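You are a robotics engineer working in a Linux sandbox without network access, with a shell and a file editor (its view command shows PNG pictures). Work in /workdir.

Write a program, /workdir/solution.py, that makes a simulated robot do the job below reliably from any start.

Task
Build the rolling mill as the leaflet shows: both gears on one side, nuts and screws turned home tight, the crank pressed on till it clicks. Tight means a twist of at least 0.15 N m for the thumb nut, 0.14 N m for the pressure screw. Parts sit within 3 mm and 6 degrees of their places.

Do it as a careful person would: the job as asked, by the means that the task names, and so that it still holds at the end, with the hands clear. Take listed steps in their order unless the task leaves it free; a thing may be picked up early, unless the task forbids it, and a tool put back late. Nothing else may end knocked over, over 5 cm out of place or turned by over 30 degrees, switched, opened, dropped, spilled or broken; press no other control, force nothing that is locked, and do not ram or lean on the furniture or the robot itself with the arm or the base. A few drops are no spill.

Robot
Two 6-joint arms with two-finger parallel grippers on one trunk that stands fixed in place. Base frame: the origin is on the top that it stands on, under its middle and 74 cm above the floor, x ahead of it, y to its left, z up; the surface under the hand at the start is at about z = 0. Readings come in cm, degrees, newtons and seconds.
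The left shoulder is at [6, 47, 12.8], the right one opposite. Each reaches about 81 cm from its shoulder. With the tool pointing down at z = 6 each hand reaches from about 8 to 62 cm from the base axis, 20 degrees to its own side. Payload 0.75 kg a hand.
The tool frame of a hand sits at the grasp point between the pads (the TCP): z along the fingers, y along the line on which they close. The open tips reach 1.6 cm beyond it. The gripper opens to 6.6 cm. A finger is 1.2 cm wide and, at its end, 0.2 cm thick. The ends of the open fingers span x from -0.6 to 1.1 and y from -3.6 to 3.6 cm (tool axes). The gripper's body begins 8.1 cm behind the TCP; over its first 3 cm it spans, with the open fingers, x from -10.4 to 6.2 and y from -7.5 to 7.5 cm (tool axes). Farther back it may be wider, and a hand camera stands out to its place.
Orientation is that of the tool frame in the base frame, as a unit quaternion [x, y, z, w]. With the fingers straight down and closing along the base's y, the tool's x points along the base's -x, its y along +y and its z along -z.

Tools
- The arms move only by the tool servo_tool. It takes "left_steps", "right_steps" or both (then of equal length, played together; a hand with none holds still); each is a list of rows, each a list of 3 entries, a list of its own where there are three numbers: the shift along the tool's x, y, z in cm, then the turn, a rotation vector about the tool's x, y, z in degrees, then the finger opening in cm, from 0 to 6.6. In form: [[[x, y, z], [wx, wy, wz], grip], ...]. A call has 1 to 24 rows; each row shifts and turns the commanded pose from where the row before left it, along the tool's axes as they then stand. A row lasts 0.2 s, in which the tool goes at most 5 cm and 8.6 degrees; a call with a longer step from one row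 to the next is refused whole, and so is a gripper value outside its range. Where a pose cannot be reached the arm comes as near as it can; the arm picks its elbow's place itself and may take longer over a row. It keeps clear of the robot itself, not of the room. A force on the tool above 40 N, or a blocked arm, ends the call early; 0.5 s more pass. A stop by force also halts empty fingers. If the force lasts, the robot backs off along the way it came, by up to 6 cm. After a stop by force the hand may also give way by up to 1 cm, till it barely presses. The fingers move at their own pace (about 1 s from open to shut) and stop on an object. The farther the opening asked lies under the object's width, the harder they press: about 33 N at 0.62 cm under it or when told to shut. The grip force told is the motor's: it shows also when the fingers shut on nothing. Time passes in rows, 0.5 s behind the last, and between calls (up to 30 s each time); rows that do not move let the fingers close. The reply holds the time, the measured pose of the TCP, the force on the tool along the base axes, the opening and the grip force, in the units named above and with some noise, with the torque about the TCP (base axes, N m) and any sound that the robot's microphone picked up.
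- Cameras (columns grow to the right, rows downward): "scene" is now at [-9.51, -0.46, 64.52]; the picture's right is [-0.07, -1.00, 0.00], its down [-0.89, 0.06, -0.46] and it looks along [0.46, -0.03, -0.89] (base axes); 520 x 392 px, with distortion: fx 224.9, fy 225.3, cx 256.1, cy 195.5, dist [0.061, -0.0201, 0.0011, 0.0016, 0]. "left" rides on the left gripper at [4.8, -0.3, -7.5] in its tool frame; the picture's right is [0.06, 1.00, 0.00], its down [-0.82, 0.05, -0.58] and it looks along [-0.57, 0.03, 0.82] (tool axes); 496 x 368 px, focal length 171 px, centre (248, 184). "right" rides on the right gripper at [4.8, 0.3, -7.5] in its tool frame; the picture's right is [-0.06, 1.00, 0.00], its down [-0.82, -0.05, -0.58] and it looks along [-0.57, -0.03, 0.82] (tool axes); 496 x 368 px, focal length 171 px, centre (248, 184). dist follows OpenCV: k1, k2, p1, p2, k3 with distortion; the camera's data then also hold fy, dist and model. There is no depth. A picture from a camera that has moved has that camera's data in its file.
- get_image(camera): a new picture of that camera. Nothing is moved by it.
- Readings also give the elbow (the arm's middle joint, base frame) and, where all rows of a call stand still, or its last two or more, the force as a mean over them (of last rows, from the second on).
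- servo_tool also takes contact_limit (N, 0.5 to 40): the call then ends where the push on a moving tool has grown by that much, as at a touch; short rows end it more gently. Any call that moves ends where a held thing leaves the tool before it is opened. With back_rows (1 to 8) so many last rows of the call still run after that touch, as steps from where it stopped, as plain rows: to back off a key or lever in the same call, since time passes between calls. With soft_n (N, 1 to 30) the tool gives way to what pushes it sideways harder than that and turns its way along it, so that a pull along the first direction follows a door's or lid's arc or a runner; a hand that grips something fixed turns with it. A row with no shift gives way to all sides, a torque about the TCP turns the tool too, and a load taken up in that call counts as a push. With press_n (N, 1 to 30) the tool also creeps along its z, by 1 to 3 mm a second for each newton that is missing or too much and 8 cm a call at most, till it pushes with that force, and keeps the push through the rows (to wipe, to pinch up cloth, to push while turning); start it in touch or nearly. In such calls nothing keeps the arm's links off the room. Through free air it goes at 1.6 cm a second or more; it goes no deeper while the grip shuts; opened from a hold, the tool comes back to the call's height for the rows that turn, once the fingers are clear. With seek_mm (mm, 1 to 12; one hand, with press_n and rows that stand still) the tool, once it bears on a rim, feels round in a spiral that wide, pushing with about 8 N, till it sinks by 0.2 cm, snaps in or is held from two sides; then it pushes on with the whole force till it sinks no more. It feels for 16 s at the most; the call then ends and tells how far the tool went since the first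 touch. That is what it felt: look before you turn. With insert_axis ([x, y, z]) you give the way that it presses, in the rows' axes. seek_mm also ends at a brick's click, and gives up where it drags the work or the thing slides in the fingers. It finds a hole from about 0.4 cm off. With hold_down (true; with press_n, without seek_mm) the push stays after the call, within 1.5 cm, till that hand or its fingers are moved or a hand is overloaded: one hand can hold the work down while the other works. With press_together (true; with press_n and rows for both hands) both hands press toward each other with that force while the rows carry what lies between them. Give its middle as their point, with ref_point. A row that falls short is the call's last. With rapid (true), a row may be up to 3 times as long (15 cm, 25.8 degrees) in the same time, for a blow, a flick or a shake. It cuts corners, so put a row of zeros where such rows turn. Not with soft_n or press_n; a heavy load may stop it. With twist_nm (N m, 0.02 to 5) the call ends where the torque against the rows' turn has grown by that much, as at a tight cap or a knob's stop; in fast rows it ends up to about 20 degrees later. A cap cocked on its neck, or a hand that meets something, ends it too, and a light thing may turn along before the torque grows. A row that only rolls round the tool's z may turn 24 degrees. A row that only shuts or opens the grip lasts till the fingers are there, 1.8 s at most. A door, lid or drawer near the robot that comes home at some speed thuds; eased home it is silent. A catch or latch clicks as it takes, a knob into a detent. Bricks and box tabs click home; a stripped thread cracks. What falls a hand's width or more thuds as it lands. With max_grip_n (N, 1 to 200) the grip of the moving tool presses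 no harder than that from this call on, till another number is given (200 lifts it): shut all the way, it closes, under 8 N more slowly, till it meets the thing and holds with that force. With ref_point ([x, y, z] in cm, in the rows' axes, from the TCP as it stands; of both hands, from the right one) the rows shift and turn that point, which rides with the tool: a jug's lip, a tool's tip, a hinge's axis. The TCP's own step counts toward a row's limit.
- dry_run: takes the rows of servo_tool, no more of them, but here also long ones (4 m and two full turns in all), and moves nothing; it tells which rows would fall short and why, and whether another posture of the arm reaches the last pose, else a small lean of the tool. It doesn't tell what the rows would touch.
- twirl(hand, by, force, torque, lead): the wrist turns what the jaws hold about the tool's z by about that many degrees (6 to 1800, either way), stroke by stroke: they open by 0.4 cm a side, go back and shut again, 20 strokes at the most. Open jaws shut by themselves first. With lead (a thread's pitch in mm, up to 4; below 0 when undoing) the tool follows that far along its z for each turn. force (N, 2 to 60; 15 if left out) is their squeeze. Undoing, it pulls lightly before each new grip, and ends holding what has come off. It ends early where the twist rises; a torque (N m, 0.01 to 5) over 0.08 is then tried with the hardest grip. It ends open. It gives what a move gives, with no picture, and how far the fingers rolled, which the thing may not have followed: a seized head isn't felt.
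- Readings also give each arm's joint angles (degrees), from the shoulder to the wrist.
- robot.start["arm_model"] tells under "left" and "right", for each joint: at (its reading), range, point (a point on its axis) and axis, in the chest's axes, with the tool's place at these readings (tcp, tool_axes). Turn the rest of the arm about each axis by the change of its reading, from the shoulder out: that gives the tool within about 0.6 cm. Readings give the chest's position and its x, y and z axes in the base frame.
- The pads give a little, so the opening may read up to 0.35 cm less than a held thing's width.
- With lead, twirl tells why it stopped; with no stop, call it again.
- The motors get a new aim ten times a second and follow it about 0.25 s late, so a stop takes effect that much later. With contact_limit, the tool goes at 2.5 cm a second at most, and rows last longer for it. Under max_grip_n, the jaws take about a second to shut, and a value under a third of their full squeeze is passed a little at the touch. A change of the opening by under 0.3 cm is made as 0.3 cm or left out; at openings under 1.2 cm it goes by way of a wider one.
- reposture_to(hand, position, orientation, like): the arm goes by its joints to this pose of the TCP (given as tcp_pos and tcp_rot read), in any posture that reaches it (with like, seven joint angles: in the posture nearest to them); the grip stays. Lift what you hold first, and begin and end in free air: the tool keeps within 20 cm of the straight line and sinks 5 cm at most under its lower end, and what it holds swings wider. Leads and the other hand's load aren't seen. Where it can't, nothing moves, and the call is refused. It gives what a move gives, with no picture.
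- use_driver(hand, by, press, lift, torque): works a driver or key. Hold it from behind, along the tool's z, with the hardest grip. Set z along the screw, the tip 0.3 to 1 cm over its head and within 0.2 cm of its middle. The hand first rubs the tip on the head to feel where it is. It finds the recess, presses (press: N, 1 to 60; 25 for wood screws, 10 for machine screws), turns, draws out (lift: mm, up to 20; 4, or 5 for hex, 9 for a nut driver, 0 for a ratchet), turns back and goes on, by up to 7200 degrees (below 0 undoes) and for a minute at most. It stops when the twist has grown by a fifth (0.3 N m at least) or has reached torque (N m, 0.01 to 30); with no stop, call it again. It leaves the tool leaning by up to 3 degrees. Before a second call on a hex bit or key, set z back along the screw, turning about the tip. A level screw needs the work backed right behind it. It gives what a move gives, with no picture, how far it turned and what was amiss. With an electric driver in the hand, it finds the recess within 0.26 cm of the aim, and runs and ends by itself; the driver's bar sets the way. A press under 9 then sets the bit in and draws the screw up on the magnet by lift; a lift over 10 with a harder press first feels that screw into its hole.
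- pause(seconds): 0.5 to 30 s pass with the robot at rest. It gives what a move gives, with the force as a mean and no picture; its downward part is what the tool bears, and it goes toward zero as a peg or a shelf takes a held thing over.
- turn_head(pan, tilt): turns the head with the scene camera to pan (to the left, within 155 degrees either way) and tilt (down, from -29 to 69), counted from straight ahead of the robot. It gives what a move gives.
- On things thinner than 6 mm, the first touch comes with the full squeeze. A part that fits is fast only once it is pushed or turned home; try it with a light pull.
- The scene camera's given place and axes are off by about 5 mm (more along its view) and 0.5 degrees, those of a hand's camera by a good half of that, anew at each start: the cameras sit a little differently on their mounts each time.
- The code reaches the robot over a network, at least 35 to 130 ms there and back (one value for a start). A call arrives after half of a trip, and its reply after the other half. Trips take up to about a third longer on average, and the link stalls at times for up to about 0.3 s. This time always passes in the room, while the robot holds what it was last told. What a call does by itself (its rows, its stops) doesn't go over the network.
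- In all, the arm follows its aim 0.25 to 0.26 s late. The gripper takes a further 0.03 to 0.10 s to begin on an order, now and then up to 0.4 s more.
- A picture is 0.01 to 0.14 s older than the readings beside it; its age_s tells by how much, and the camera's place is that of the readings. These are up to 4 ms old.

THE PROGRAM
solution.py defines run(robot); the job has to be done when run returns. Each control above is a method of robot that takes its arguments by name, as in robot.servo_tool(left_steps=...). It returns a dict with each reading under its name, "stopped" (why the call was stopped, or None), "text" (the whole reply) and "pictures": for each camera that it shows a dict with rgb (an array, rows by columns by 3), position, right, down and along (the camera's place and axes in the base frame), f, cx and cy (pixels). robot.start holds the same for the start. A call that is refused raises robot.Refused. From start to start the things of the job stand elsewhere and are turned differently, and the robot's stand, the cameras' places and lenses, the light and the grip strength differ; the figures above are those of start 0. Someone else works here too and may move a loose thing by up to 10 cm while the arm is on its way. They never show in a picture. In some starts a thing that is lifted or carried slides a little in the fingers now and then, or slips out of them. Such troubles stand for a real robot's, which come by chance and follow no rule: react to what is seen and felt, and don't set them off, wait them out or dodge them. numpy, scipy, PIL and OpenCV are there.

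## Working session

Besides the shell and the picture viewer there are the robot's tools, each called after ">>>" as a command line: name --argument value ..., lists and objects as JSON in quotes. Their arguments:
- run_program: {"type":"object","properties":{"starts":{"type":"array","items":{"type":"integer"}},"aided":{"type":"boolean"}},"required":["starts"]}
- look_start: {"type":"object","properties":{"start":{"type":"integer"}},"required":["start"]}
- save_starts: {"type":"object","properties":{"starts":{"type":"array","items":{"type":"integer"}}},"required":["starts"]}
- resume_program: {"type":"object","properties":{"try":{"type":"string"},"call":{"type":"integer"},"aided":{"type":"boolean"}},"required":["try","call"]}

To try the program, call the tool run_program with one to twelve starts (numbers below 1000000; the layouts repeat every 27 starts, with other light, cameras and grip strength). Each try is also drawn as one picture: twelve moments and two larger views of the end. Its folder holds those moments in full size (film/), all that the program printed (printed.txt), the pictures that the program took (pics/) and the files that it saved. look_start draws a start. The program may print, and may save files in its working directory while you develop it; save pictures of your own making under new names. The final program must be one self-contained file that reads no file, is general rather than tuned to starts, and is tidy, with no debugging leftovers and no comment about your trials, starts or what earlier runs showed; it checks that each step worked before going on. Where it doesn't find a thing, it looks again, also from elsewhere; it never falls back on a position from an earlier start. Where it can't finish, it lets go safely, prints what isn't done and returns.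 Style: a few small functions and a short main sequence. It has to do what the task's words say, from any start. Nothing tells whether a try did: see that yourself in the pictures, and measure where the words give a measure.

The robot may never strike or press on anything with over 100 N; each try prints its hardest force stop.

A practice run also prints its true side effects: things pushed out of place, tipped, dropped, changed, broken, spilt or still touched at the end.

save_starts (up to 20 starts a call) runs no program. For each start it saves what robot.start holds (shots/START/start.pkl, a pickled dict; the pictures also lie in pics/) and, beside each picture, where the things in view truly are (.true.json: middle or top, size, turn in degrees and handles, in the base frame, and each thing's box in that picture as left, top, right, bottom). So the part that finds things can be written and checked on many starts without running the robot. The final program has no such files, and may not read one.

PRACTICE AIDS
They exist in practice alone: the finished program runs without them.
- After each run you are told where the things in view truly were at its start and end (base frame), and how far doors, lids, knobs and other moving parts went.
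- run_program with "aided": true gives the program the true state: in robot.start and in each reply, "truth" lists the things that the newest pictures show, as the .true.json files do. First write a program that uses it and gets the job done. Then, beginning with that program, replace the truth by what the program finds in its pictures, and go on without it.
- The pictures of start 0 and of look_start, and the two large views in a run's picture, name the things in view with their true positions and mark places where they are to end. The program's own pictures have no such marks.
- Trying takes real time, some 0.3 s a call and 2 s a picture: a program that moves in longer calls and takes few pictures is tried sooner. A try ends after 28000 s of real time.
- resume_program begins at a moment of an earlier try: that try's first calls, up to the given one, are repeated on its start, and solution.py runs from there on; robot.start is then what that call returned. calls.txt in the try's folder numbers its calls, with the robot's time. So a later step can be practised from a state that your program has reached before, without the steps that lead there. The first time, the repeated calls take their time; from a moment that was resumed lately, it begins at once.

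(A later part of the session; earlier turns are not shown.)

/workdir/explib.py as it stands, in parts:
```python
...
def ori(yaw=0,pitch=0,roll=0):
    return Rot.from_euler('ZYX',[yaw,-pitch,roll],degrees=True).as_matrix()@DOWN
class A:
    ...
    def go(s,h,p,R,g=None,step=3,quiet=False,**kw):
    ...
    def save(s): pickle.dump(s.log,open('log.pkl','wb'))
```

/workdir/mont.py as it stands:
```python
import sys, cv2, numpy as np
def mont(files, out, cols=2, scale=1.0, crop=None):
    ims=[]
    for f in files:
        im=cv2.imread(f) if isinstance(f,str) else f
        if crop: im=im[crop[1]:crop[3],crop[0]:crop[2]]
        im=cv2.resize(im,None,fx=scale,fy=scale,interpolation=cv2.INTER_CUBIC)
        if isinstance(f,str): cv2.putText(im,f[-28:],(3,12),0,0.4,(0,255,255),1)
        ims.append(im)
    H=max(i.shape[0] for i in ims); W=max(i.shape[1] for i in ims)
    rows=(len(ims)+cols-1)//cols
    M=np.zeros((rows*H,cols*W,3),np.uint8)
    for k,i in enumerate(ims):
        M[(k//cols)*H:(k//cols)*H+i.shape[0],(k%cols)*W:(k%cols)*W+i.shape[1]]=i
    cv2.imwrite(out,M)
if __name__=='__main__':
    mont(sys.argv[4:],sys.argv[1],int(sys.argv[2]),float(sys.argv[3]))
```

View /workdir/v/a.png

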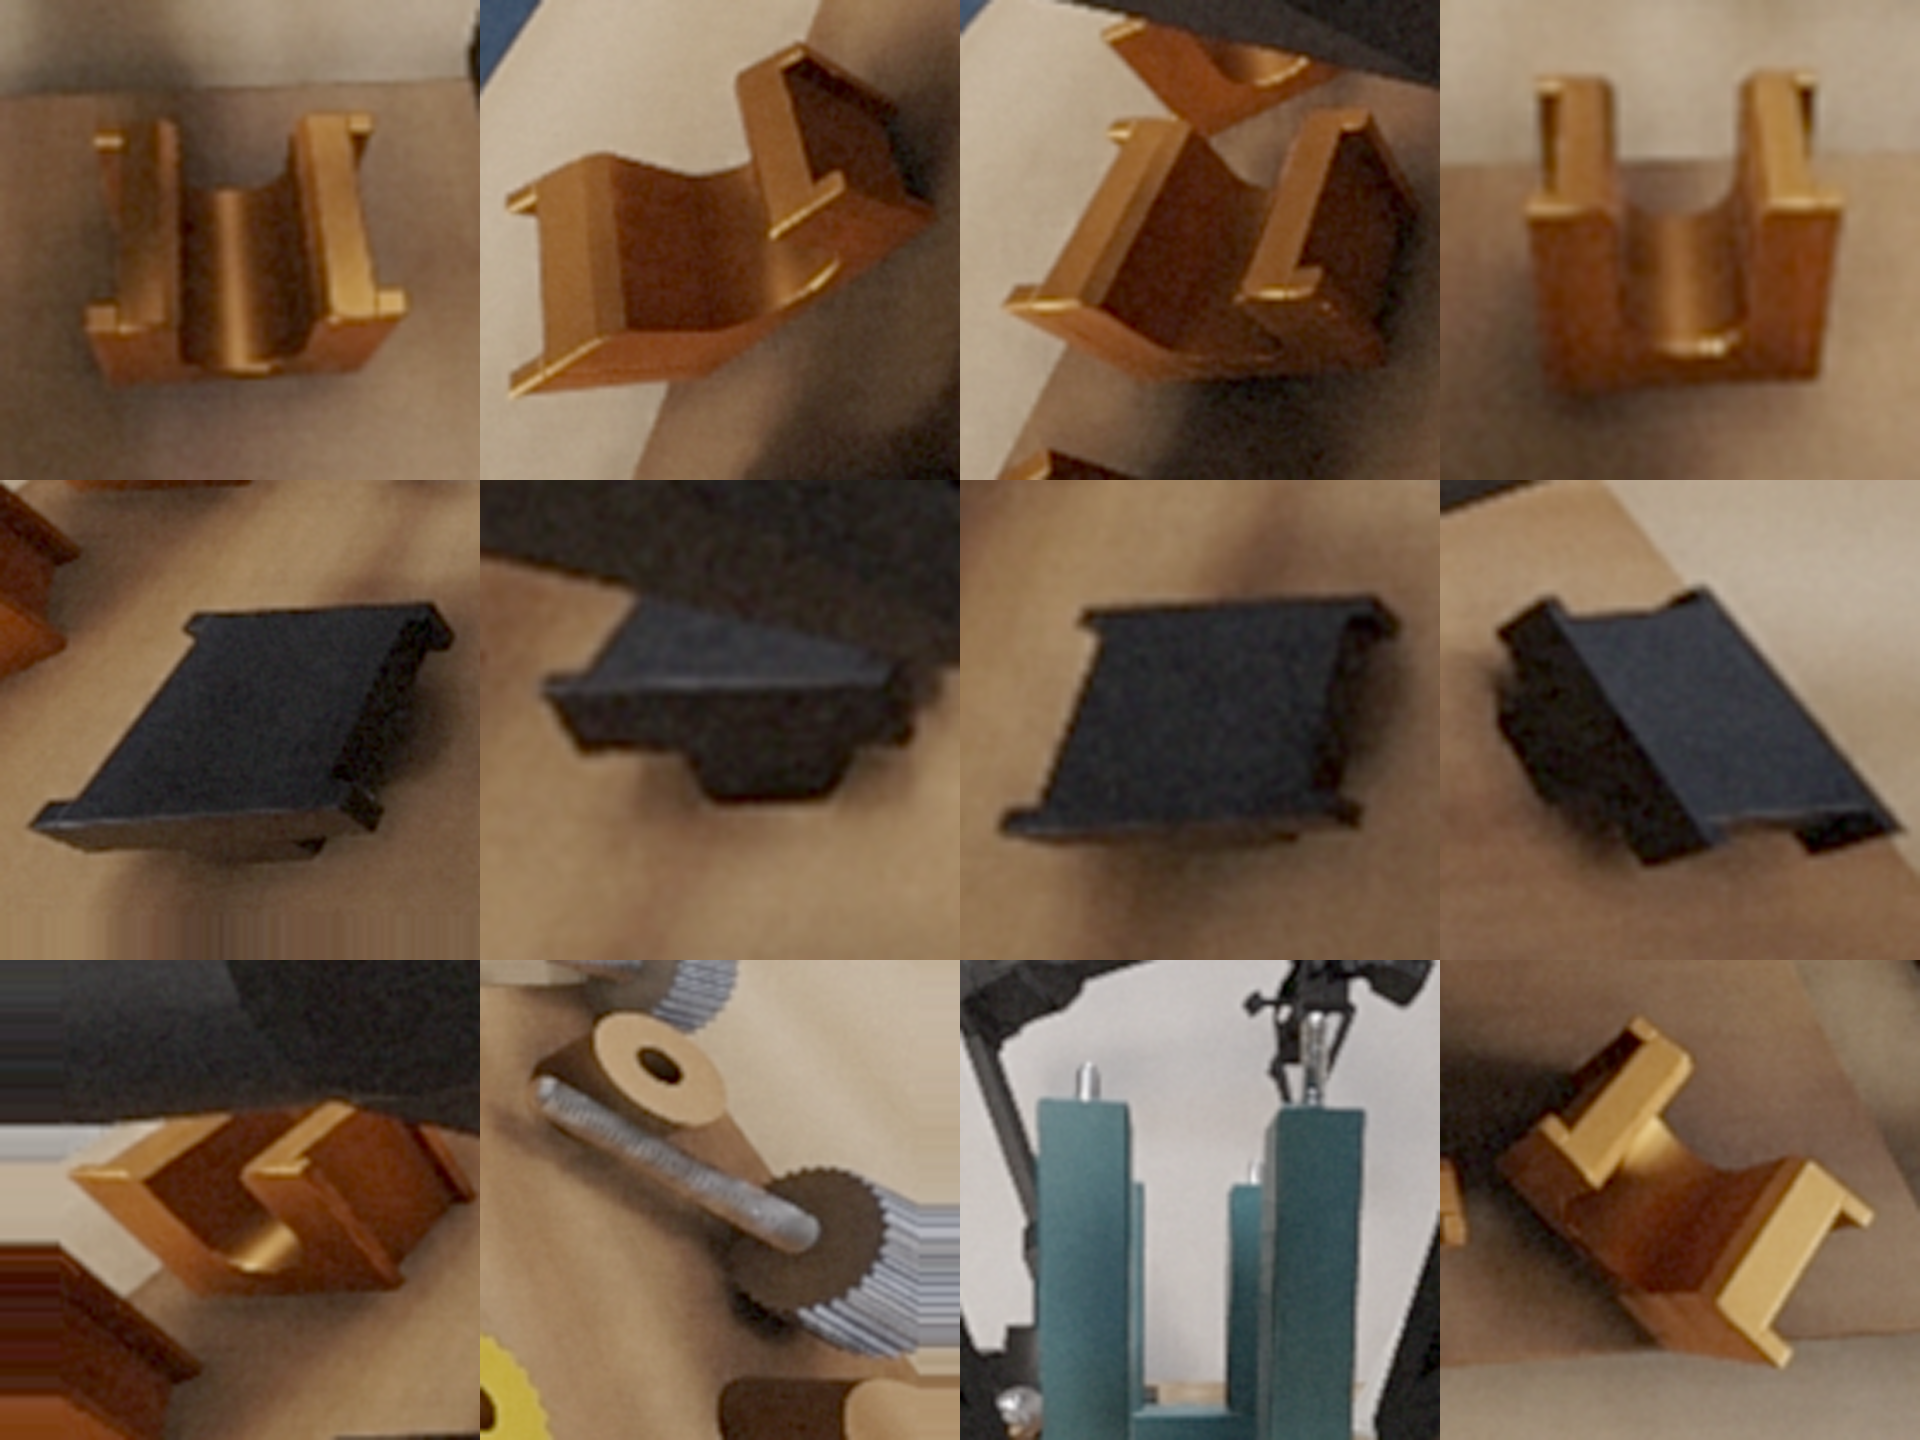

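```bash
cd /workdir
cat > geo.py <<'E'
import numpy as np, cv2
from scipy.spatial import ConvexHull
from scipy.spatial.transform import Rotation as Rot
def unit(v): 
    v=np.asarray(v,float); return v/np.maximum(np.linalg.norm(v,axis=-1,keepdims=True),1e-12)
def pose(p=(0,0,0),R=np.eye(3)):
    T=np.eye(4); T[:3,:3]=R; T[:3,3]=p; return T
def turn(x=0,y=0,z=0): return Rot.from_rotvec([x,y,z],degrees=True).as_matrix()
def inv(T): return pose(-T[:3,:3].T@T[:3,3],T[:3,:3].T)
def move(T,P): return np.asarray(P,float)@T[:3,:3].T+T[:3,3]
def twist(d): return pose(d[:3],Rot.from_rotvec(d[3:]).as_matrix())
def untwist(T): return np.r_[T[:3,3],Rot.from_matrix(T[:3,:3]).as_rotvec()]
def show(T): 
    d=untwist(T); return np.r_[d[:3],np.degrees(d[3:])].round(2)
def box(x,y,z): return np.array([[a,b,c] for a in x for b in y for c in z],float)
def prism(poly,span,axis):
    return np.array([np.insert(np.array(p,float),axis,s) for s in span for p in poly])
def rod(r,span,axis=2,at=(0,0),n=20):
    a=np.arange(n)*2*np.pi/n; k=2/(1+np.cos(np.pi/n))
    r=np.broadcast_to(r,len(span))
    return np.vstack([prism(np.c_[np.cos(a),np.sin(a)]*ri*k+at,[s],axis) for ri,s in zip(r,span)])
class Shape:
    def __init__(s,solids,step=0.2):
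        s.solids=solids; s.V=np.vstack(solids); rows=[]; s.planes=[]; off=0; idx=[]
        for V in solids:
            h=ConvexHull(V); eq=h.equations; s.planes.append(np.unique(eq.round(5),axis=0))
            for f,(tri,nb) in enumerate(zip(h.simplices,h.neighbors)):
                for k,g in enumerate(nb):
                    if g>f and eq[f,:3]@eq[g,:3]<0.9999:
                        i,j=np.delete(tri,k); a,b=V[i],V[j]; n=max(1,round(np.linalg.norm(b-a)/step))
                        for t in (np.arange(n)+.5)/n:
                            rows.append([a+t*(b-a),unit(b-a),eq[f,:3],eq[g,:3]]); idx.append((i+off,j+off,t))
            off+=len(V)
        p,t,n1,n2=np.array(rows).transpose(1,0,2)
        c=(n1*n2).sum(1)[:,None]; d1,d2=unit(c*n1-n2),unit(c*n2-n1); e=0.02
        c1,c2=s.inside(p+e*d1+e/4*n1),s.inside(p+e*d2+e/4*n2)
        keep=(~c1&~c2)|(~c1&c2&s.inside(p-e*d1+e/4*n1))|(c1&~c2&s.inside(p-e*d2+e/4*n2))
        s.p,s.t,s.n1,s.n2=p[keep],t[keep],n1[keep],n2[keep]; s.sharp=(c[keep,0]<0.8); s.idx=np.array(idx)[keep]
        s.concave=(c1|c2)[keep]
    def inside(s,P,margin=0):
        return np.any([(P@q[:,:3].T+q[:,3]).max(1)<margin for q in s.planes],0)
    def blocks(s,eye,P,margin=-0.015,reach=1.0):
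        hit=np.zeros(len(P),bool); D=P-eye
        for q in s.planes:
            a=-(q[:,:3]@eye+q[:,3]-margin); b=D@q[:,:3].T
            t=a/np.where(np.abs(b)<1e-9,1e-9,b)
            lo=np.where(b<0,t,0).max(1); hi=np.where(b>=0,t,reach).min(1)
            hit|=np.maximum(lo,0)<np.minimum(hi,reach)
        return hit
    def seen(s,eye):
        v=unit(eye-s.p); a,b=(s.n1*v).sum(1),(s.n2*v).sum(1)
        k=np.flatnonzero((a*b<0)|(s.sharp&(np.maximum(a,b)>0)))
        return k[~s.blocks(eye,s.p[k])]
class Pic:
    def __init__(s,d):
        s.rgb=d['rgb']; s.d=d
        R=np.c_[d['right'],d['down'],d['along']]; s.read=pose(d['position'],Rot.from_matrix(R).as_matrix()); s.T=s.read
        s.f=np.array([d['f'],d.get('fy',d['f'])]); s.c=np.array([d['cx'],d['cy']])-.5; s.dist=np.array(d.get('dist',np.zeros(5)),float)
        s.img=cv2.GaussianBlur(s.rgb.astype(np.float32),(0,0),0.6); s.free=np.ones(s.rgb.shape[:2],np.uint8)
    def project(s,Pc):
        u=Pc[...,:2]/np.maximum(Pc[...,2:],0.1)
        if s.dist.any():
            k1,k2,p1,p2,k3=s.dist; x,y=u[...,0],u[...,1]; r=x*x+y*y; g=1+r*(k1+r*(k2+r*k3))
            u=np.stack([x*g+2*p1*x*y+p2*(r+2*x*x),y*g+p1*(r+2*y*y)+2*p2*x*y],-1)
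        return u*s.f+s.c
    def px(s,P): return s.project(move(inv(s.T),P))
    def ray(s,uv):
        K=np.array([[s.f[0],0,s.c[0]],[0,s.f[1],s.c[1]],[0,0,1]])
        u=cv2.undistortPoints(np.array(uv,float).reshape(-1,1,2),K,s.dist)[:,0]
        return unit(np.c_[u,np.ones(len(u))])@s.T[:3,:3].T
    def on_plane(s,uv,z):
        r=s.ray(uv); return s.T[:3,3]+r*((z-s.T[2,3])/r[:,2])[:,None]
def sample(img,uv):
    uv=np.asarray(uv,np.float32); m=uv.reshape(len(uv),-1,2)
    out=cv2.remap(img,m,None,cv2.INTER_LINEAR,borderMode=cv2.BORDER_CONSTANT)
    return out.reshape(uv.shape[:-1]+img.shape[2:])
def outline(pic,shape,C):
    """C: shape->camera"""
    k=shape.seen(inv(C)[:3,3]); Pc=move(C,shape.p[k]); uv=pic.project(Pc)
    t=pic.project(Pc+0.05*shape.t[k]@C[:3,:3].T)-uv
    L=np.linalg.norm(t,axis=1); n=unit(t)@[[0,1],[-1,0]]
    o=pic.project(Pc+0.05*(shape.n1+shape.n2)[k]@C[:3,:3].T)-uv
    n*=np.where((n*o).sum(1)<0,-1,1)[:,None]
    ok=(Pc[:,2]>1)&(L>0.05*pic.f[0]/np.maximum(Pc[:,2],1)*0.2)&(sample(pic.free,uv[:,None])[:,0]>0)
    return k[ok],uv[ok],n[ok]
def edges(pic,uv,n,sigma):
    r=max(2.5*sigma,2); d=np.arange(-r-1,r+1.01,0.5); t=n@[[0,1],[-1,0]]
    pts=uv[:,None]+d[None,:,None]*n[:,None]
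    prof=sum(sample(pic.img,pts+a*t[:,None]) for a in (-1,0,1))/3
    g=np.linalg.norm(prof[:,2:]-prof[:,:-2],axis=2); d=d[1:-1]
    g*=sample(pic.free,pts[:,1:-1])>0
    peak=(g[:,1:-1]>=g[:,2:])&(g[:,1:-1]>g[:,:-2]); s=g[:,1:-1]**2/(g[:,1:-1]**2+6**2)
    sc=peak*s*np.exp(-d[1:-1]**2/(2*(1.3*sigma)**2)); j=sc.argmax(1); i=np.arange(len(j))
    a,b,c=g[i,j],g[i,j+1],g[i,j+2]
    return d[j+1]+0.25*(a-c)/np.minimum(a-2*b+c,-1e-6),s[i,j]*(sc[i,j]>0)
def jac(pic,Pc,n):
    z=Pc[:,2:]; a=n*pic.f/z
    return np.c_[a,-(a*Pc[:,:2]).sum(1,keepdims=True)/z]
def fit(pic,shape,C,sigmas=(6,4,3,2,1.5,1,1,1),prior=(2,2,2,.15,.15,.15)):
    C0=C; W=np.diag(1/np.array(prior)**2)
    for sg in sigmas:
        k,uv,n=outline(pic,shape,C)
        if len(k)<10: return C,0,0
        d,w=edges(pic,uv,n,sg); P=shape.p[k]; G=jac(pic,move(C,P),n)@C[:3,:3]; J=np.c_[G,np.cross(P,G)]
        e=untwist(inv(C0)@C); x=np.zeros(6)
        for it in range(4):
            r=d-J@x; ww=w/(1+(r/(0.4*sg))**2)/sg**2
            x=np.linalg.solve(J.T@(J*ww[:,None])+W,J.T@(ww*d)-W@e)
        C=C@twist(x)
    return C,float(np.mean(w*(np.abs(r)<0.7))),len(k)
def draw(pic,items,scale=3,crop=None,gamma=0.7):
    im=(255*(pic.rgb[:,:,::-1]/255.)**gamma).astype(np.uint8); im=cv2.resize(im,None,fx=scale,fy=scale,interpolation=cv2.INTER_CUBIC); U=[]
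    for i,(shape,C) in enumerate(items):
        k,uv,n=outline(pic,shape,C); U.append(uv)
        for u in uv: cv2.circle(im,tuple(np.round(((u+.5)*scale-.5)*16).astype(int)),10,[(0,0,255),(0,255,0),(255,0,255),(255,255,0)][i%4],-1,cv2.LINE_AA,4)
    if crop is True:
        U=np.vstack(U); lo,hi=(U.min(0),U.max(0)) if len(U) else (np.zeros(2),np.ones(2)*50)
        crop=np.r_[lo-8,hi+8].clip(0)
    if crop is not None:
        c=(np.array(crop)*scale).astype(int); im=im[c[1]:c[3],c[0]:c[2]]
    return cv2.rotate(im,cv2.ROTATE_180) if not pic.dist.any() else im
def tile(ims,out,cols=4,size=400):
    R=[]
    for im in ims:
        s=size/max(im.shape[:2]); x=cv2.resize(im,None,fx=s,fy=s,interpolation=cv2.INTER_AREA); t=np.zeros((size,size,3),np.uint8); t[:x.shape[0],:x.shape[1]]=x[:size,:size]; R.append(t)
    while len(R)%cols: R.append(np.zeros((size,size,3),np.uint8))
    cv2.imwrite(out,np.vstack([np.hstack(R[i:i+cols]) for i in range(0,len(R),cols)]))
def bundle(maker,par,views,fixed=(),iters=8,step=0.2,sig=None,prior=0.3):
    """views: list of [pic,C]; jointly refine dims and poses"""
    names=[k for k in par if k not in fixed]; par=dict(par); p0=np.array([par[k] for k in names])
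    for it in range(iters):
        sh=Shape(maker(**par),step); sg=(sig or [3,2,2,1.5,1,1,1,1,1,1,1,1])[it]
        dV=[(np.vstack(maker(**{**par,k:par[k]+1e-3}))-sh.V)/1e-3 for k in names]
        rows=[]; N=len(names)+6*len(views)
        for vi,(pic,C) in enumerate(views):
            k,uv,n=outline(pic,sh,C); d,w=edges(pic,uv,n,sg); P=sh.p[k]; G=jac(pic,move(C,P),n)@C[:3,:3]
            J=np.zeros((len(k),N)); J[:,len(names)+6*vi:][:,:6]=np.c_[G,np.cross(P,G)]
            i,j,t=sh.idx[k].T; i=i.astype(int); j=j.astype(int)
            for m,D in enumerate(dV): J[:,m]=(G*(D[i]*(1-t[:,None])+D[j]*t[:,None])).sum(1)
            rows.append((J,d,w))
        J,d,w=[np.concatenate(a) for a in zip(*rows)]; x=np.zeros(N)
        W=np.diag(np.r_[np.ones(len(names))/prior**2,np.tile([1,1,1,300,300,300],len(views))]); e=np.zeros(N); e[:len(names)]=np.array([par[k] for k in names])-p0
        for _ in range(4):
            r=d-J@x; ww=w/(1+(r/(0.4*sg))**2)/sg**2; H=J.T@(J*ww[:,None])+W; x=np.linalg.solve(H,J.T@(ww*d)-W@e)
        for m,k in enumerate(names): par[k]+=x[m]
        for vi,v in enumerate(views): v[1]=v[1]@twist(x[len(names)+6*vi:][:6])
    sd=np.sqrt(np.diag(np.linalg.inv(H)))
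    print({k:'%.3f±%.3f'%(par[k],sd[m]) for m,k in enumerate(names)},'inl',np.mean(w*(np.abs(r)<.7)).round(2))
    return par
E
cat > t1.py <<'E'
from geo import *; import pickle
L=pickle.load(open('runs/005_start27/log.pkl','rb'))
def frame(hb=1.2,wx=3.6,sx=1.6,yo=5.5,yi=3.5,hs=6.0,hp=15.0,cx=.2,cz=.4,px=2.6,py=4.5,hd=15.9,ht=17.8,rs=.3,rd=.25,hc=5.,xc=2.6,xo=3.6,bx=7.5,by=6.6):
    S=[box([-bx,bx],[-by,by],[0,hb])]
    for b in (-1,1):
        S.append(box([-wx,wx],[b*yi,b*yo],[hb,hs]))
        S.append(box([b*xc,b*xo],[-yi,yi],[hb,hc]))
        for a in (-1,1):
            S.append(prism([(a*sx,hs),(a*wx,hs),(a*wx,hp),(a*(sx+cx),hp),(a*sx,hp-cz)],[b*yi,b*yo],1))
            S.append(rod(rs if a!=b else rd,[hp,ht if a!=b else hd],2,(a*px,b*py),10))
    return S
def load(L,cam):
    m=np.percentile([l['pic']['rgb'].max(2) for l in L if l['cam']==cam],85,axis=0)
    return cv2.erode((m>75).astype(np.uint8),np.ones((7,7)))
free={c:load(L,c) for c in ('left','right')}
def P(i):
    p=Pic(L[i]['pic']); p.free=free[L[i]['cam']].copy(); p.free[[0,1,-1,-2]]=0; p.free[:,[0,1,-1,-2]]=0; return p
if __name__=='__main__':
    F=pose([17.5,2,0]); sh=Shape(frame(),0.3); ims=[]
    for i in range(11,23):
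        p=P(i); ims.append(draw(p,[(sh,inv(p.T)@F)],3,True))
    tile(ims,'v/a.png',4,400)
E
python3 t1.py
```

```text
(no output)
```

View /workdir/v/a.png

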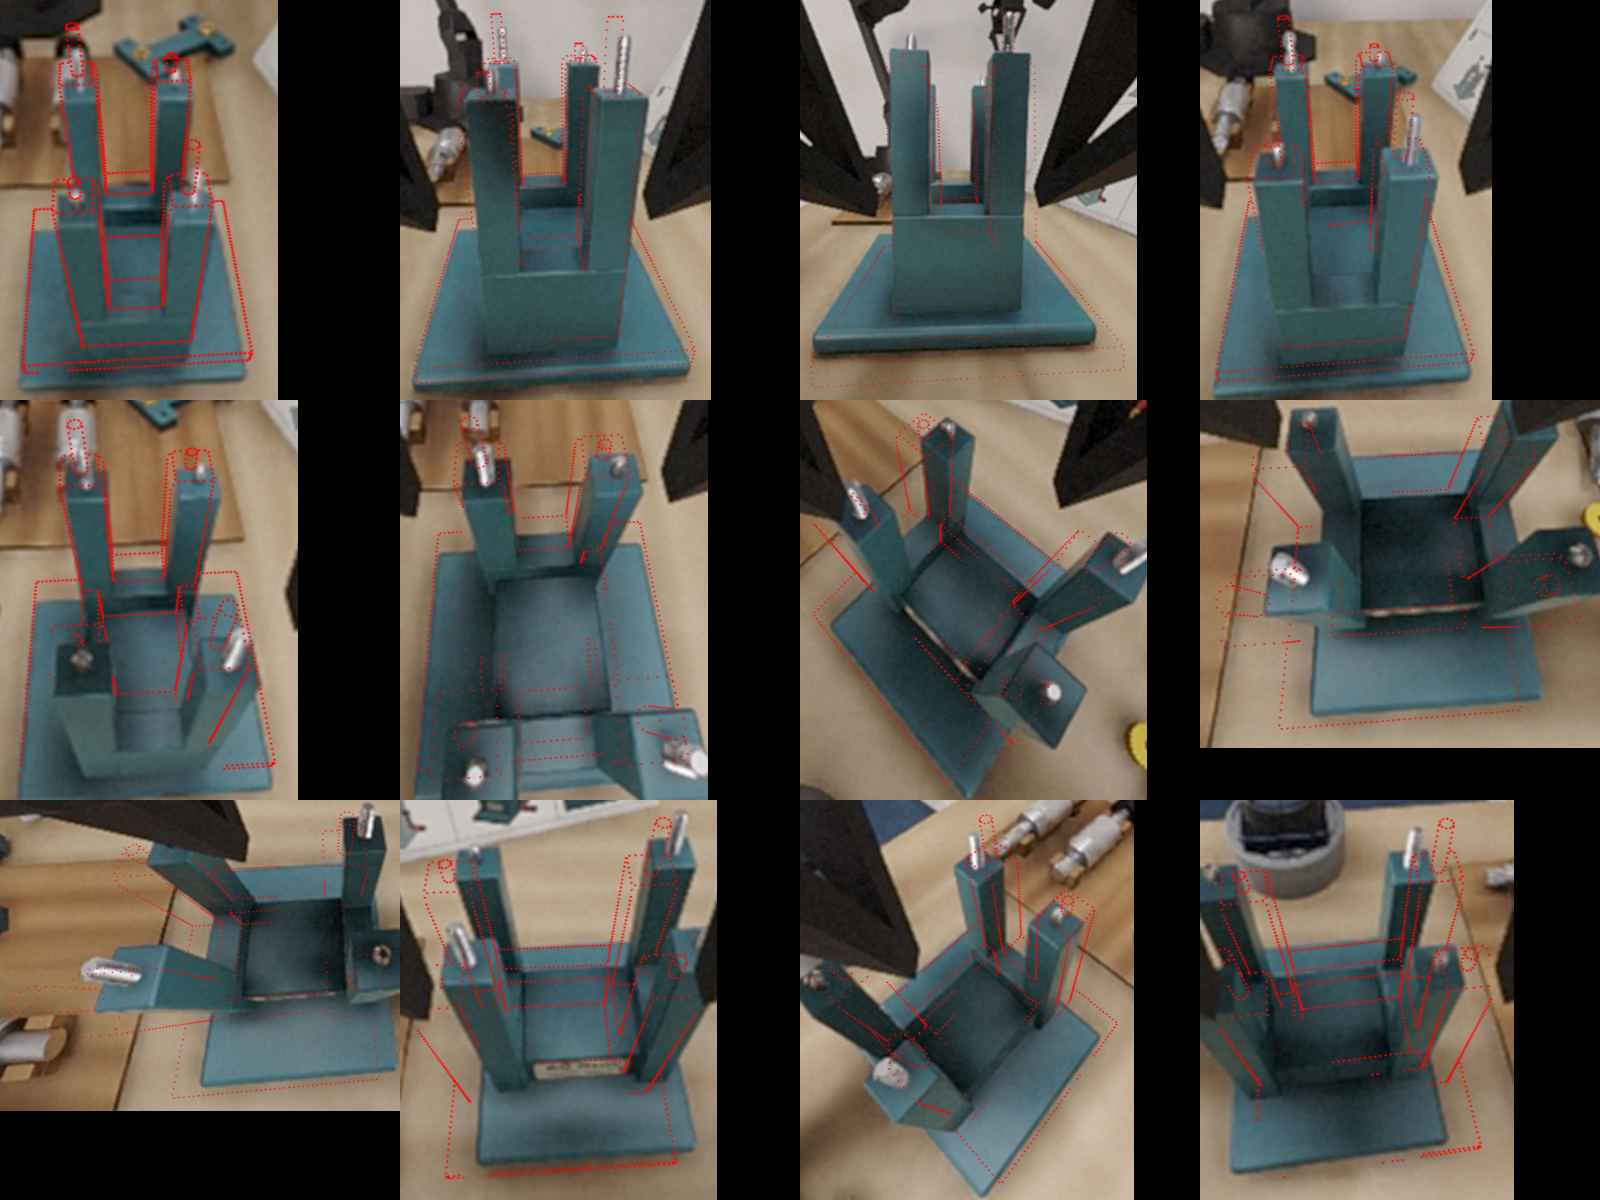

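```bash
cd /workdir; cat > e2.py <<'E'
def run(robot):
    a=A(robot); a.log.append({k:v for k,v in robot.start.items() if k!='pictures'})
    a.go('left',[38,42,30],ori(0,0))
    a.go('right',[38,-32,25],ori(0,0))
    for h,p in (('right',[38,-30,8]),('left',[30,42,8])):
        a.go(h,p,ori(0,-10))
        for g in (6.6,5.5,4.5,3.5,2.7,2.0,1.2,0):
            a.go(h,p,ori(0,-10),g,quiet=True); a.pic(h,'fing'); print(g,a.r[h+'_opening'],a.r['t'])
        a.go(h,p,ori(0,-10),6.6); a.go(h,[30,p[1],25],ori(0,0))
    # one hand looks at the other
    a.go('left',[27,14,24],ori(-90,50))
    for y,g in ((0,6.6),(45,6.6),(90,6.6),(90,2.7),(0,2.7),(-45,2.7)):
        a.go('right',[27,-3,23],ori(y,0),g); a.pic('left','other'); a.pic('scene','other')
    a.go('right',[27,-3,23],ori(0,0),6.6)
    a.go('left',[30,35,28],ori(0,0))
    h='right'; p=np.array([17.5,-2,20.]); R=ori(0,0)
    a.go(h,p,R); a.pic(h,'step')
    for ax in range(3):
        for s in [1]*6+[-1]*12+[1]*6:
            p=p+np.eye(3)[ax]*s*0.2
            a.go(h,p,R,quiet=True); a.pic(h,'step')
    for i in range(3):
        a.r=robot.pause(seconds=2); a.pic(h,'pause')
    a.save()
E
cat explib.py e2.py > solution.py
```

```text
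(no output)
```

>>> run_program --starts '[2]'

```text
start 2: the program ran to its end; ended at 130 s after 213 calls; force stops 0; side effects: none; picture: runs/006_start2/film.png
truly, at the start (base frame, cm): bronze bearing middle [2.9, -12.8, 2.5], turned 92.0 degrees; bronze bearing middle [5.0, -23.0, 2.5], turned -90.0 degrees; bronze bearing middle [5.7, -32.9, 2.5], turned 96.0 degrees; bronze bearing middle [14.5, -13.7, 2.5], turned -52.0 degrees; pressure block middle [11.8, -23.0, 1.9], turned -90.0 degrees; pressure block middle [11.8, -29.8, 1.9], turned -90.0 degrees; drive roller middle [3.0, 25.7, 2.9], turned -84.0 degrees; top roller middle [9.6, 25.7, 2.9], turned -85.0 degrees; mill bridge middle [20.4, 31.4, 1.7], turned 37.0 degrees; thumb nut middle [24.8, -11.2, 0.7], turned 67.0 degrees; pressure screw middle [24.0, -15.8, 3.8], turned 90.0 degrees; thumb nut middle [17.9, -21.0, 1.5], turned 90.0 degrees; pressure screw middle [24.0, -22.2, 3.8], turned 90.0 degrees; mill crank middle [21.5, -29.2, 2.0], turned 0.0 degrees; mill frame middle [17.5, 2.0, 8.9], turned -90.0 degrees; rolling mill leaflet middle [45.5, -4.7, 13.3], turned -104.0 degrees
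truly, at the end (base frame, cm): bronze bearing middle [2.9, -12.8, 2.5], turned 92.0 degrees; bronze bearing middle [5.0, -23.0, 2.5], turned -90.0 degrees; bronze bearing middle [5.7, -32.9, 2.5], turned 96.0 degrees; bronze bearing middle [14.5, -13.7, 2.5], turned -52.0 degrees; pressure block middle [11.8, -23.0, 1.9], turned -90.0 degrees; pressure block middle [11.8, -29.8, 1.9], turned -90.0 degrees; drive roller middle [3.0, 25.7, 2.9], turned -84.0 degrees; top roller middle [9.6, 25.7, 2.9], turned -85.0 degrees; mill bridge middle [20.4, 31.4, 1.7], turned 37.0 degrees; thumb nut middle [24.8, -11.2, 0.7], turned 67.0 degrees; pressure screw middle [24.0, -15.8, 3.8], turned 90.0 degrees; thumb nut middle [17.9, -21.0, 1.5], turned 90.0 degrees; pressure screw middle [24.0, -22.2, 3.8], turned 90.0 degrees; mill crank middle [21.5, -29.2, 2.0], turned 0.0 degrees; mill frame middle [17.5, 2.0, 8.9], turned -90.0 degrees; fittings board middle [14.5, -23.0, 1.5], turned -90.0 degrees
.] err [-0.12  0.39 -0.98] [-0.69  1.26  0.  ] [7.7, -5.3, 0.0, 84.2, 0.9, 102.2, 7.9] [0.6, 0.6, -2.5] 6.6
right [ 38. -32.  25.] err [-0.18  0.01  0.26] [ 0.11  0.11 -0.23] [25.2, -1.2, 0.0, 86.8, 0.2, 94.6, 25.3] [-1.2, -0.1, 0.5] 6.6
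right [ 38. -30.   8.] err [0.04 0.05 0.38] [ 0.27 -0.36  0.44] [25.6, 12.1, 0.0, 103.2, 4.5, 73.3, 23.5] [-3.0, -1.8, 5.0] 6.6
6.6 6.6 7.7
5.5 5.51 8.8
4.5 4.51 9.8
3.5 3.5 10.9
2.7 2.7 12.1
2.0 2.01 13.2
1.2 1.21 14.4
0 0.0 15.5
right [ 38. -30.   8.] err [ 0.02 -0.05  0.08] [ 0.24 -0.02  0.09] [25.5, 12.5, 0.0, 103.4, 4.6, 73.2, 23.6] [-2.2, -1.4, 0.3] 6.6
right [ 30. -30.  25.] err [-0.12  0.12 -0.55] [-0.34  1.15 -0.11] [35.4, -11.6, 0.0, 99.7, 0.3, 93.1, 35.4] [0.1, 0.0, -2.9] 6.6
left [30. 42.  8.] err [-0.01  0.07 -0.08] [-0.79 -0.48  0.18] [9.6, -7.3, 0.0, 128.8, 2.6, 67.8, 8.6] [0.1, -0.3, 1.8] 6.6
6.6 6.6 22.2
5.5 5.51 23.2
4.5 4.51 24.4
3.5 3.5 25.4
2.7 2.7 26.5
2.0 2.01 27.6
1.2 1.21 28.8
0 0.0 29.9
left [30. 42.  8.] err [-0.13 -0.05 -0.32] [-1.14 -0.02  0.1 ] [9.7, -6.9, 0.0, 129.0, 2.9, 67.7, 8.3] [-1.2, 0.6, 0.8] 6.6
left [30. 42. 25.] err [ 0.04  0.14 -0.77] [-0.92  0.92 -0.11] [10.6, -21.0, 0.0, 108.6, 1.1, 93.1, 10.4] [1.0, 0.7, -3.0] 6.6
left [27. 14. 24.] err [-0.39  0.36 -0.12] [-0.12 -0.19  0.18] [40.2, -15.8, 0.0, 118.4, 48.4, 51.2, -72.4] [-2.5, 2.1, -1.5] 6.6
right [27. -3. 23.] err [ 0.02 -0.12 -0.12] [-0.46 -0.11  0.11] [64.5, 28.3, 0.0, 49.2, -0.2, 102.8, 64.3] [-2.9, -7.3, -3.3] 6.6
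right [27. -3. 23.] err [ 0.07 -0.01 -0.07] [-0.51  0.04 -0.08] [64.5, 28.9, 0.0, 48.1, -0.2, 103.5, 19.5] [-0.5, -0.4, 0.2] 6.6
right [27. -3. 23.] err [ 0.14  0.1  -0.26] [-0.24 -0.08 -0.4 ] [64.5, 28.9, 0.0, 48.5, -0.2, 102.9, -25.2] [1.2, 3.9, 2.5] 6.6
right [27. -3. 23.] err [ 0.13  0.1  -0.26] [-0.32  0.    0.  ] [64.5, 28.9, 0.0, 48.4, -0.2, 102.9, -25.6] [-1.1, -3.8, -3.3] 2.7
right [27. -3. 23.] err [ 0.13  0.   -0.24] [-0.69 -0.11  0.23] [64.5, 29.0, 0.0, 48.4, -0.3, 103.2, 64.1] [1.0, 1.2, 0.8] 2.7
right [27. -3. 23.] err [ 0.1   0.   -0.07] [-0.62  0.01  0.33] [64.5, 29.0, 0.0, 48.0, -0.2, 103.5, 109.1] [-2.4, -4.1, -2.0] 2.7
right [27. -3. 23.] err [ 0.16  0.08 -0.14] [-0.46 -0.23 -0.34] [64.5, 29.0, 0.0, 48.1, -0.3, 103.2, 64.8] [1.1, 2.8, 1.8] 6.6
left [30. 35. 28.] err [-0.34  0.2  -0.24] [-1.26 -0.23 -0.34] [25.8, -17.7, 0.0, 99.0, 1.0, 98.1, 25.6] [-3.3, 1.0, -3.5] 6.6
right [17.5 -2.  20. ] err [ 0.17  0.26 -0.92] [-1.6   0.11  0.  ] [75.7, 23.3, 0.0, 64.8, -0.2, 93.6, 75.6] [2.1, 9.2, 1.9] 6.6
```

```bash
cd /workdir; cat > kin.py <<'E'
from geo import *
class Chain:
    def __init__(s,start,side):
        m=start['arm_model'][side]; use=[0,1,3,4,5,6]
        chest=pose(start['chest position'],np.array(start['chest axes']).T)
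        s.at=np.radians(m['at'])[use]; s.point=move(chest,m['point'])[use]; s.axis=unit(np.array(m['axis'])[use]@chest[:3,:3].T)
        s.tool=chest@pose(m['tcp'],Rot.from_matrix(np.array(m['tool_axes']).T).as_matrix()); s.range=np.radians(m['range'])[use]
    def fk(s,q):
        T=np.eye(4); P=[];A=[]
        for R,p,a in zip(Rot.from_rotvec(s.axis*(q-s.at)[:,None]).as_matrix(),s.point,s.axis):
            P.append(move(T,p)); A.append(T[:3,:3]@a); T=T@pose(p-R@p,R)
        T=T@s.tool; P=np.array(P);A=np.array(A)
        return T,np.r_[np.cross(A,T[:3,3]-P).T,A.T],P
    def ik(s,T,q):
        for i in range(20):
            F,J,_=s.fk(q); e=np.r_[T[:3,3]-F[:3,3],Rot.from_matrix(T[:3,:3]@F[:3,:3].T).as_rotvec()]
            if np.abs(e).max()<1e-5: break
            q=q+np.linalg.solve(J,e)
        return q
def tcp(r,h): return pose(r[h+'_tcp_pos'],Rot.from_quat(r[h+'_tcp_rot']).as_matrix())
def joints(r,h): return np.radians(r[h+'_joint angles'])[[0,1,3,4,5,6]]
E
cat > t2.py <<'E'
from kin import *; import pickle
np.set_printoptions(suppress=True,linewidth=200,precision=2)
L=pickle.load(open('runs/006_start2/log.pkl','rb')); st=L[0]; L=L[1:]
ch=Chain(st,'right')
M=[]
for l in L:
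    if l['cam']=='right':
        M.append(show(inv(tcp(l['r'],'right'))@Pic(l['pic']).read))
print(np.mean(M,0),np.std(M,0))
for l in L:
    if l['tag'] in('step','pause'):
        r=l['r']; q=joints(r,'right'); C=pose(*l['cmd']['right']); qc=ch.ik(C,q); qm=ch.ik(tcp(r,'right'),q)
        print(C[:3,3],np.array(r['right_tcp_pos'])-C[:3,3],np.degrees(qm-qc),r['right_force'])
print(np.degrees(qm-q))
ims=[cv2.rotate((255*(l['pic']['rgb'][:,:,::-1]/255.)**.55).astype(np.uint8),cv2.ROTATE_180) for l in L if (l['tag']=='other' and l['cam']=='left')]
ims+=[cv2.rotate((255*(l['pic']['rgb'][:,:,::-1]/255.)**.55).astype(np.uint8),cv2.ROTATE_180) for l in [L[0],L[4],L[7]]]
from mont import mont
mont(ims,'v/a.png',3,1.3)
E
python3 t2.py
```

```text
[  4.75   0.2   -7.52 -26.94 -28.45  90.1 ] [0.02 0.02 0.02 0.04 0.05 0.04]
[17.5 -2.  20. ] [ 0.17  0.26 -0.92] [-0.    1.87 -1.14 -0.29  0.86 -0.01] [2.1, 9.2, 1.9]
[17.7 -2.  20. ] [ 0.03  0.27 -0.97] [ 0.17  1.81 -0.96 -0.29  0.73  0.27] [1.5, 8.0, 2.0]
[17.9 -2.  20. ] [ 0.01  0.19 -0.92] [ 0.17  1.62 -0.76 -0.29  0.72  0.39] [1.4, 5.6, 0.7]
[18.1 -2.  20. ] [-0.1   0.18 -0.91] [ 0.3   1.53 -0.64 -0.29  0.69  0.52] [1.7, 6.3, 1.4]
[18.3 -2.  20. ] [-0.07  0.12 -0.9 ] [ 0.24  1.32 -0.34 -0.27  0.48  0.45] [2.4, 6.5, 1.5]
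[18.5 -2.  20. ] [-0.05  0.06 -0.92] [ 0.2   1.2  -0.11 -0.28  0.38  0.41] [2.0, 6.3, 0.4]
[18.7 -2.  20. ] [-0.08  0.02 -0.88] [ 0.22  1.09 -0.02 -0.29  0.39  0.44] [0.4, 1.6, -1.2]
[18.5 -2.  20. ] [ 0.13  0.05 -0.87] [-0.04  1.11 -0.07 -0.22  0.2   0.18] [1.8, 8.1, 1.4]
[18.3 -2.  20. ] [ 0.28  0.05 -0.86] [-0.22  1.2  -0.23 -0.22  0.27 -0.  ] [1.5, 7.5, 1.2]
[18.1 -2.  20. ] [ 0.26  0.09 -0.83] [-0.19  1.28 -0.41 -0.22  0.37 -0.08] [1.0, 4.6, 0.2]
[17.9 -2.  20. ] [ 0.31  0.13 -0.84] [-0.24  1.4  -0.57 -0.21  0.42 -0.13] [2.0, 7.4, 2.0]
[17.7 -2.  20. ] [ 0.27  0.12 -0.96] [-0.17  1.52 -0.53 -0.26  0.48  0.05] [3.4, 8.9, 1.5]
[17.5 -2.  20. ] [ 0.2   0.14 -1.  ] [-0.07  1.61 -0.59 -0.29  0.56  0.03] [1.9, 9.5, 1.3]
[17.3 -2.  20. ] [ 0.24  0.14 -0.96] [-0.12  1.63 -0.7  -0.28  0.65 -0.02] [2.0, 9.1, 2.2]
[17.1 -2.  20. ] [ 0.25  0.14 -0.97] [-0.14  1.63 -0.68 -0.27  0.63  0.08] [2.9, 9.5, 2.2]
[16.9 -2.  20. ] [ 0.26  0.15 -1.05] [-0.15  1.66 -0.56 -0.27  0.49 -0.05] [2.6, 8.7, 2.1]
[16.7 -2.  20. ] [ 0.28  0.15 -1.07] [-0.18  1.66 -0.53 -0.26  0.45 -0.08] [1.2, 8.3, 2.7]
[16.5 -2.  20. ] [ 0.28  0.15 -1.06] [-0.19  1.66 -0.54 -0.25  0.47  0.04] [1.8, 8.5, 2.1]
[16.3 -2.  20. ] [ 0.26  0.15 -1.06] [-0.17  1.65 -0.52 -0.25  0.46  0.06] [2.6, 8.7, 1.7]
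[16.5 -2.  20. ] [ 0.06  0.15 -1.05] [ 0.08  1.55 -0.38 -0.25  0.42  0.3 ] [0.5, 4.2, 1.3]
[16.7 -2.  20. ] [ 0.07  0.1  -1.03] [ 0.04  1.35 -0.12 -0.23  0.24  0.26] [1.7, 5.2, 0.5]
[16.9 -2.  20. ] [ 0.04  0.06 -1.04] [ 0.07  1.25  0.06 -0.23  0.17  0.29] [1.6, 4.3, -0.7]
[17.1 -2.  20. ] [ 0.05  0.03 -0.98] [ 0.05  1.19  0.03 -0.24  0.25  0.27] [-0.3, 0.1, -2.0]
[17.3 -2.  20. ] [-0.01  0.01 -0.92] [ 0.14  0.92  0.34 -0.3  -0.03  0.36] [-0.4, -0.1, -1.7]
[17.5 -2.  20. ] [-0.06  0.05 -0.8 ] [ 0.21  0.9   0.14 -0.28  0.07  0.42] [-1.0, -3.4, -2.8]
[17.5 -1.8 20. ] [-0.05  0.   -0.57] [ 0.19  0.52  0.29 -0.3  -0.05  0.41] [-0.5, -4.4, -2.8]
[17.5 -1.6 20. ] [ 0.01 -0.06 -0.13] [ 0.1   0.08  0.13 -0.31  0.07  0.31] [-1.7, -7.4, -2.7]
[17.5 -1.4 20. ] [ 0.05 -0.12 -0.13] [ 0.04 -0.03  0.3  -0.31  0.01  0.25] [-3.0, -7.2, -2.8]
[17.5 -1.2 20. ] [ 0.09 -0.11 -0.1 ] [-0.01  0.01  0.17 -0.31  0.09  0.2 ] [-1.1, -6.9, -3.3]
[17.5 -1.  20. ] [ 0.15 -0.09 -0.06] [-0.07  0.1  -0.04 -0.31  0.22  0.13] [-1.1, -7.0, -3.5]
[17.5 -0.8 20. ] [ 0.18 -0.13 -0.12] [-0.12  0.01  0.21 -0.31  0.06  0.09] [-1.6, -7.8, -2.1]
[17.5 -1.  20. ] [ 0.12  0.11 -0.12] [ 0.02  0.54 -0.63 -0.31  0.37  0.11] [-0.4, 1.4, 0.4]
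[17.5 -1.2 20. ] [ 0.04  0.11 -0.61] [ 0.1   1.11 -0.59 -0.28  0.59  0.2 ] [1.1, 6.4, 2.4]
[17.5 -1.4 20. ] [ 0.05  0.17 -0.86] [ 0.08  1.43 -0.61 -0.22  0.54  0.3 ] [1.6, 8.3, 2.4]
[17.5 -1.6 20. ] [ 0.07  0.24 -1.04] [ 0.11  1.77 -0.78 -0.28  0.6   0.32] [2.6, 8.8, 1.5]
[17.5 -1.8 20. ] [ 0.06  0.21 -1.05] [ 0.11  1.69 -0.62 -0.28  0.52  0.33] [2.3, 9.1, 2.1]
[17.5 -2.  20. ] [ 0.08  0.23 -1.05] [ 0.09  1.74 -0.69 -0.28  0.54  0.31] [2.4, 8.9, 2.0]
[17.5 -2.2 20. ] [ 0.13  0.27 -1.04] [ 0.05  1.85 -0.88 -0.28  0.61  0.27] [2.6, 8.3, 1.5]
[17.5 -2.4 20. ] [ 0.07  0.24 -1.02] [ 0.11  1.75 -0.74 -0.28  0.58  0.33] [2.4, 8.0, 1.9]
[17.5 -2.6 20. ] [ 0.02  0.2  -0.94] [ 0.15  1.54 -0.57 -0.26  0.5   0.37] [2.4, 9.0, 1.9]
[17.5 -2.8 20. ] [ 0.03  0.22 -0.89] [ 0.14  1.59 -0.73 -0.26  0.61  0.37] [0.8, 9.0, 1.2]
[17.5 -3.  20. ] [ 0.03  0.25 -0.88] [ 0.17  1.74 -0.96 -0.29  0.81  0.39] [2.1, 8.7, 2.1]
[17.5 -3.2 20. ] [-0.02  0.23 -0.86] [ 0.21  1.58 -0.75 -0.26  0.64  0.44] [2.4, 8.2, 2.3]
[17.5 -3.  20. ] [-0.02  0.03 -0.85] [ 0.15  1.15 -0.12 -0.26  0.44  0.37] [-0.3, -0.5, -1.8]
[17.5 -2.8 20. ] [ 0.02 -0.07 -0.68] [ 0.08  0.69  0.26 -0.28  0.17  0.3 ] [0.3, -1.1, -1.5]
[17.5 -2.6 20. ] [ 0.05 -0.09 -0.32] [ 0.02  0.22  0.27 -0.25  0.03  0.24] [-1.1, -4.8, -2.8]
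[17.5 -2.4 20. ] [ 0.06 -0.11 -0.06] [ 0.03  0.01  0.11 -0.31  0.16  0.24] [-1.5, -6.6, -1.9]
[17.5 -2.2 20. ] [ 0.12 -0.14 -0.12] [-0.05 -0.03  0.28 -0.31  0.03  0.16] [-1.4, -7.5, -3.5]
[17.5 -2.  20. ] [ 0.15 -0.18 -0.07] [-0.1  -0.1   0.29 -0.31  0.09  0.11] [-2.4, -6.7, -2.7]
[17.5 -2.  20.2] [ 0.16 -0.1  -0.12] [-0.1  -0.01  0.25 -0.28 -0.07  0.11] [-1.2, -7.0, -2.8]
[17.5 -2.  20.4] [ 0.17 -0.08 -0.16] [-0.1   0.12  0.12 -0.31  0.04  0.12] [-2.3, -6.5, -3.2]
[17.5 -2.  20.6] [ 0.17 -0.1  -0.12] [-0.1   0.08  0.11 -0.31  0.09  0.11] [-1.1, -6.5, -3.1]
[17.5 -2.  20.8] [ 0.17 -0.06 -0.18] [-0.09  0.16  0.1  -0.31  0.02  0.12] [-0.6, -6.9, -4.1]
[17.5 -2.  21. ] [ 0.16 -0.08 -0.24] [-0.07  0.18  0.17 -0.34  0.03  0.13] [-0.9, -6.1, -4.0]
[17.5 -2.  21.2] [ 0.16 -0.11 -0.33] [-0.08  0.1   0.48 -0.34 -0.19  0.12] [-2.0, -6.4, -3.4]
[17.5 -2.  21. ] [ 0.14 -0.1  -0.12] [-0.05  0.15  0.   -0.34  0.24  0.15] [0.1, -0.7, 0.5]
[17.5 -2.  20.8] [ 0.14 -0.08  0.07] [-0.05  0.23 -0.49 -0.34  0.65  0.15] [-1.1, -1.5, 0.3]
[17.5 -2.  20.6] [0.13 0.05 0.21] [ 0.02  0.25 -0.78 -0.36  0.56  0.22] [0.0, 0.3, 2.3]
[17.5 -2.  20.4] [0.12 0.04 0.18] [-0.01  0.32 -0.84 -0.28  0.69  0.2 ] [0.9, 1.2, 2.4]
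[17.5 -2.  20.2] [ 0.1  -0.02  0.  ] [ 0.02  0.32 -0.5  -0.34  0.57  0.23] [0.3, 2.7, 2.7]
[17.5 -2.  20. ] [0.11 0.01 0.13] [ 0.    0.32 -0.75 -0.31  0.7   0.22] [0.9, 2.7, 2.1]
[17.5 -2.  19.8] [0.12 0.05 0.11] [ 0.    0.41 -0.85 -0.31  0.71  0.22] [1.0, 2.1, 2.2]
[17.5 -2.  19.6] [0.1  0.01 0.05] [ 0.02  0.3  -0.56 -0.31  0.54  0.23] [0.7, 0.7, 2.4]
[17.5 -2.  19.4] [0.12 0.04 0.12] [ 0.    0.38 -0.82 -0.31  0.72  0.1 ] [-0.3, 1.7, 2.0]
[17.5 -2.  19.2] [0.12 0.07 0.09] [-0.    0.36 -0.72 -0.28  0.53  0.11] [0.0, 2.2, 3.0]
[17.5 -2.  19. ] [ 0.11  0.01 -0.1 ] [ 0.02  0.38 -0.4  -0.33  0.41  0.12] [1.0, 1.9, 2.2]
[17.5 -2.  18.8] [ 0.13  0.02 -0.12] [-0.01  0.42 -0.41 -0.33  0.39  0.11] [0.4, 3.3, 2.2]
[17.5 -2.  19. ] [ 0.13  0.02 -0.33] [-0.01  0.41 -0.01 -0.33 -0.02  0.11] [0.3, 3.2, 0.8]
[17.5 -2.  19.2] [ 0.09 -0.06 -0.5 ] [-0.01  0.4   0.33 -0.28 -0.1   0.11] [-0.2, -2.5, -0.8]
[17.5 -2.  19.4] [ 0.07 -0.09 -0.57] [ 0.02  0.41  0.46 -0.31 -0.12  0.13] [-0.9, -4.7, -3.7]
[17.5 -2.  19.6] [ 0.08 -0.07 -0.42] [ 0.    0.37  0.23 -0.28  0.04  0.11] [-0.5, -3.5, -3.2]
[17.5 -2.  19.8] [ 0.07 -0.12 -0.51] [ 0.01  0.33  0.46 -0.31 -0.05  0.12] [-0.2, -3.3, -3.0]
[17.5 -2.  20. ] [ 0.09 -0.06 -0.37] [-0.02  0.3   0.24 -0.25 -0.01  0.2 ] [-0.7, -5.2, -1.5]
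[17.5 -2.  20. ] [ 0.09 -0.05 -0.34] [-0.01  0.33  0.14 -0.25  0.06  0.2 ] [-2.1, -3.4, -3.2]
[17.5 -2.  20. ] [ 0.1  -0.05 -0.35] [-0.03  0.33  0.15 -0.25  0.04  0.19] [-1.2, -3.5, -2.3]
[17.5 -2.  20. ] [ 0.1  -0.04 -0.33] [-0.04  0.27  0.22 -0.22 -0.07  0.18] [-0.2, -3.0, -1.3]
[ 0.04 -0.15  0.18  0.02 -0.2   0.03]
```

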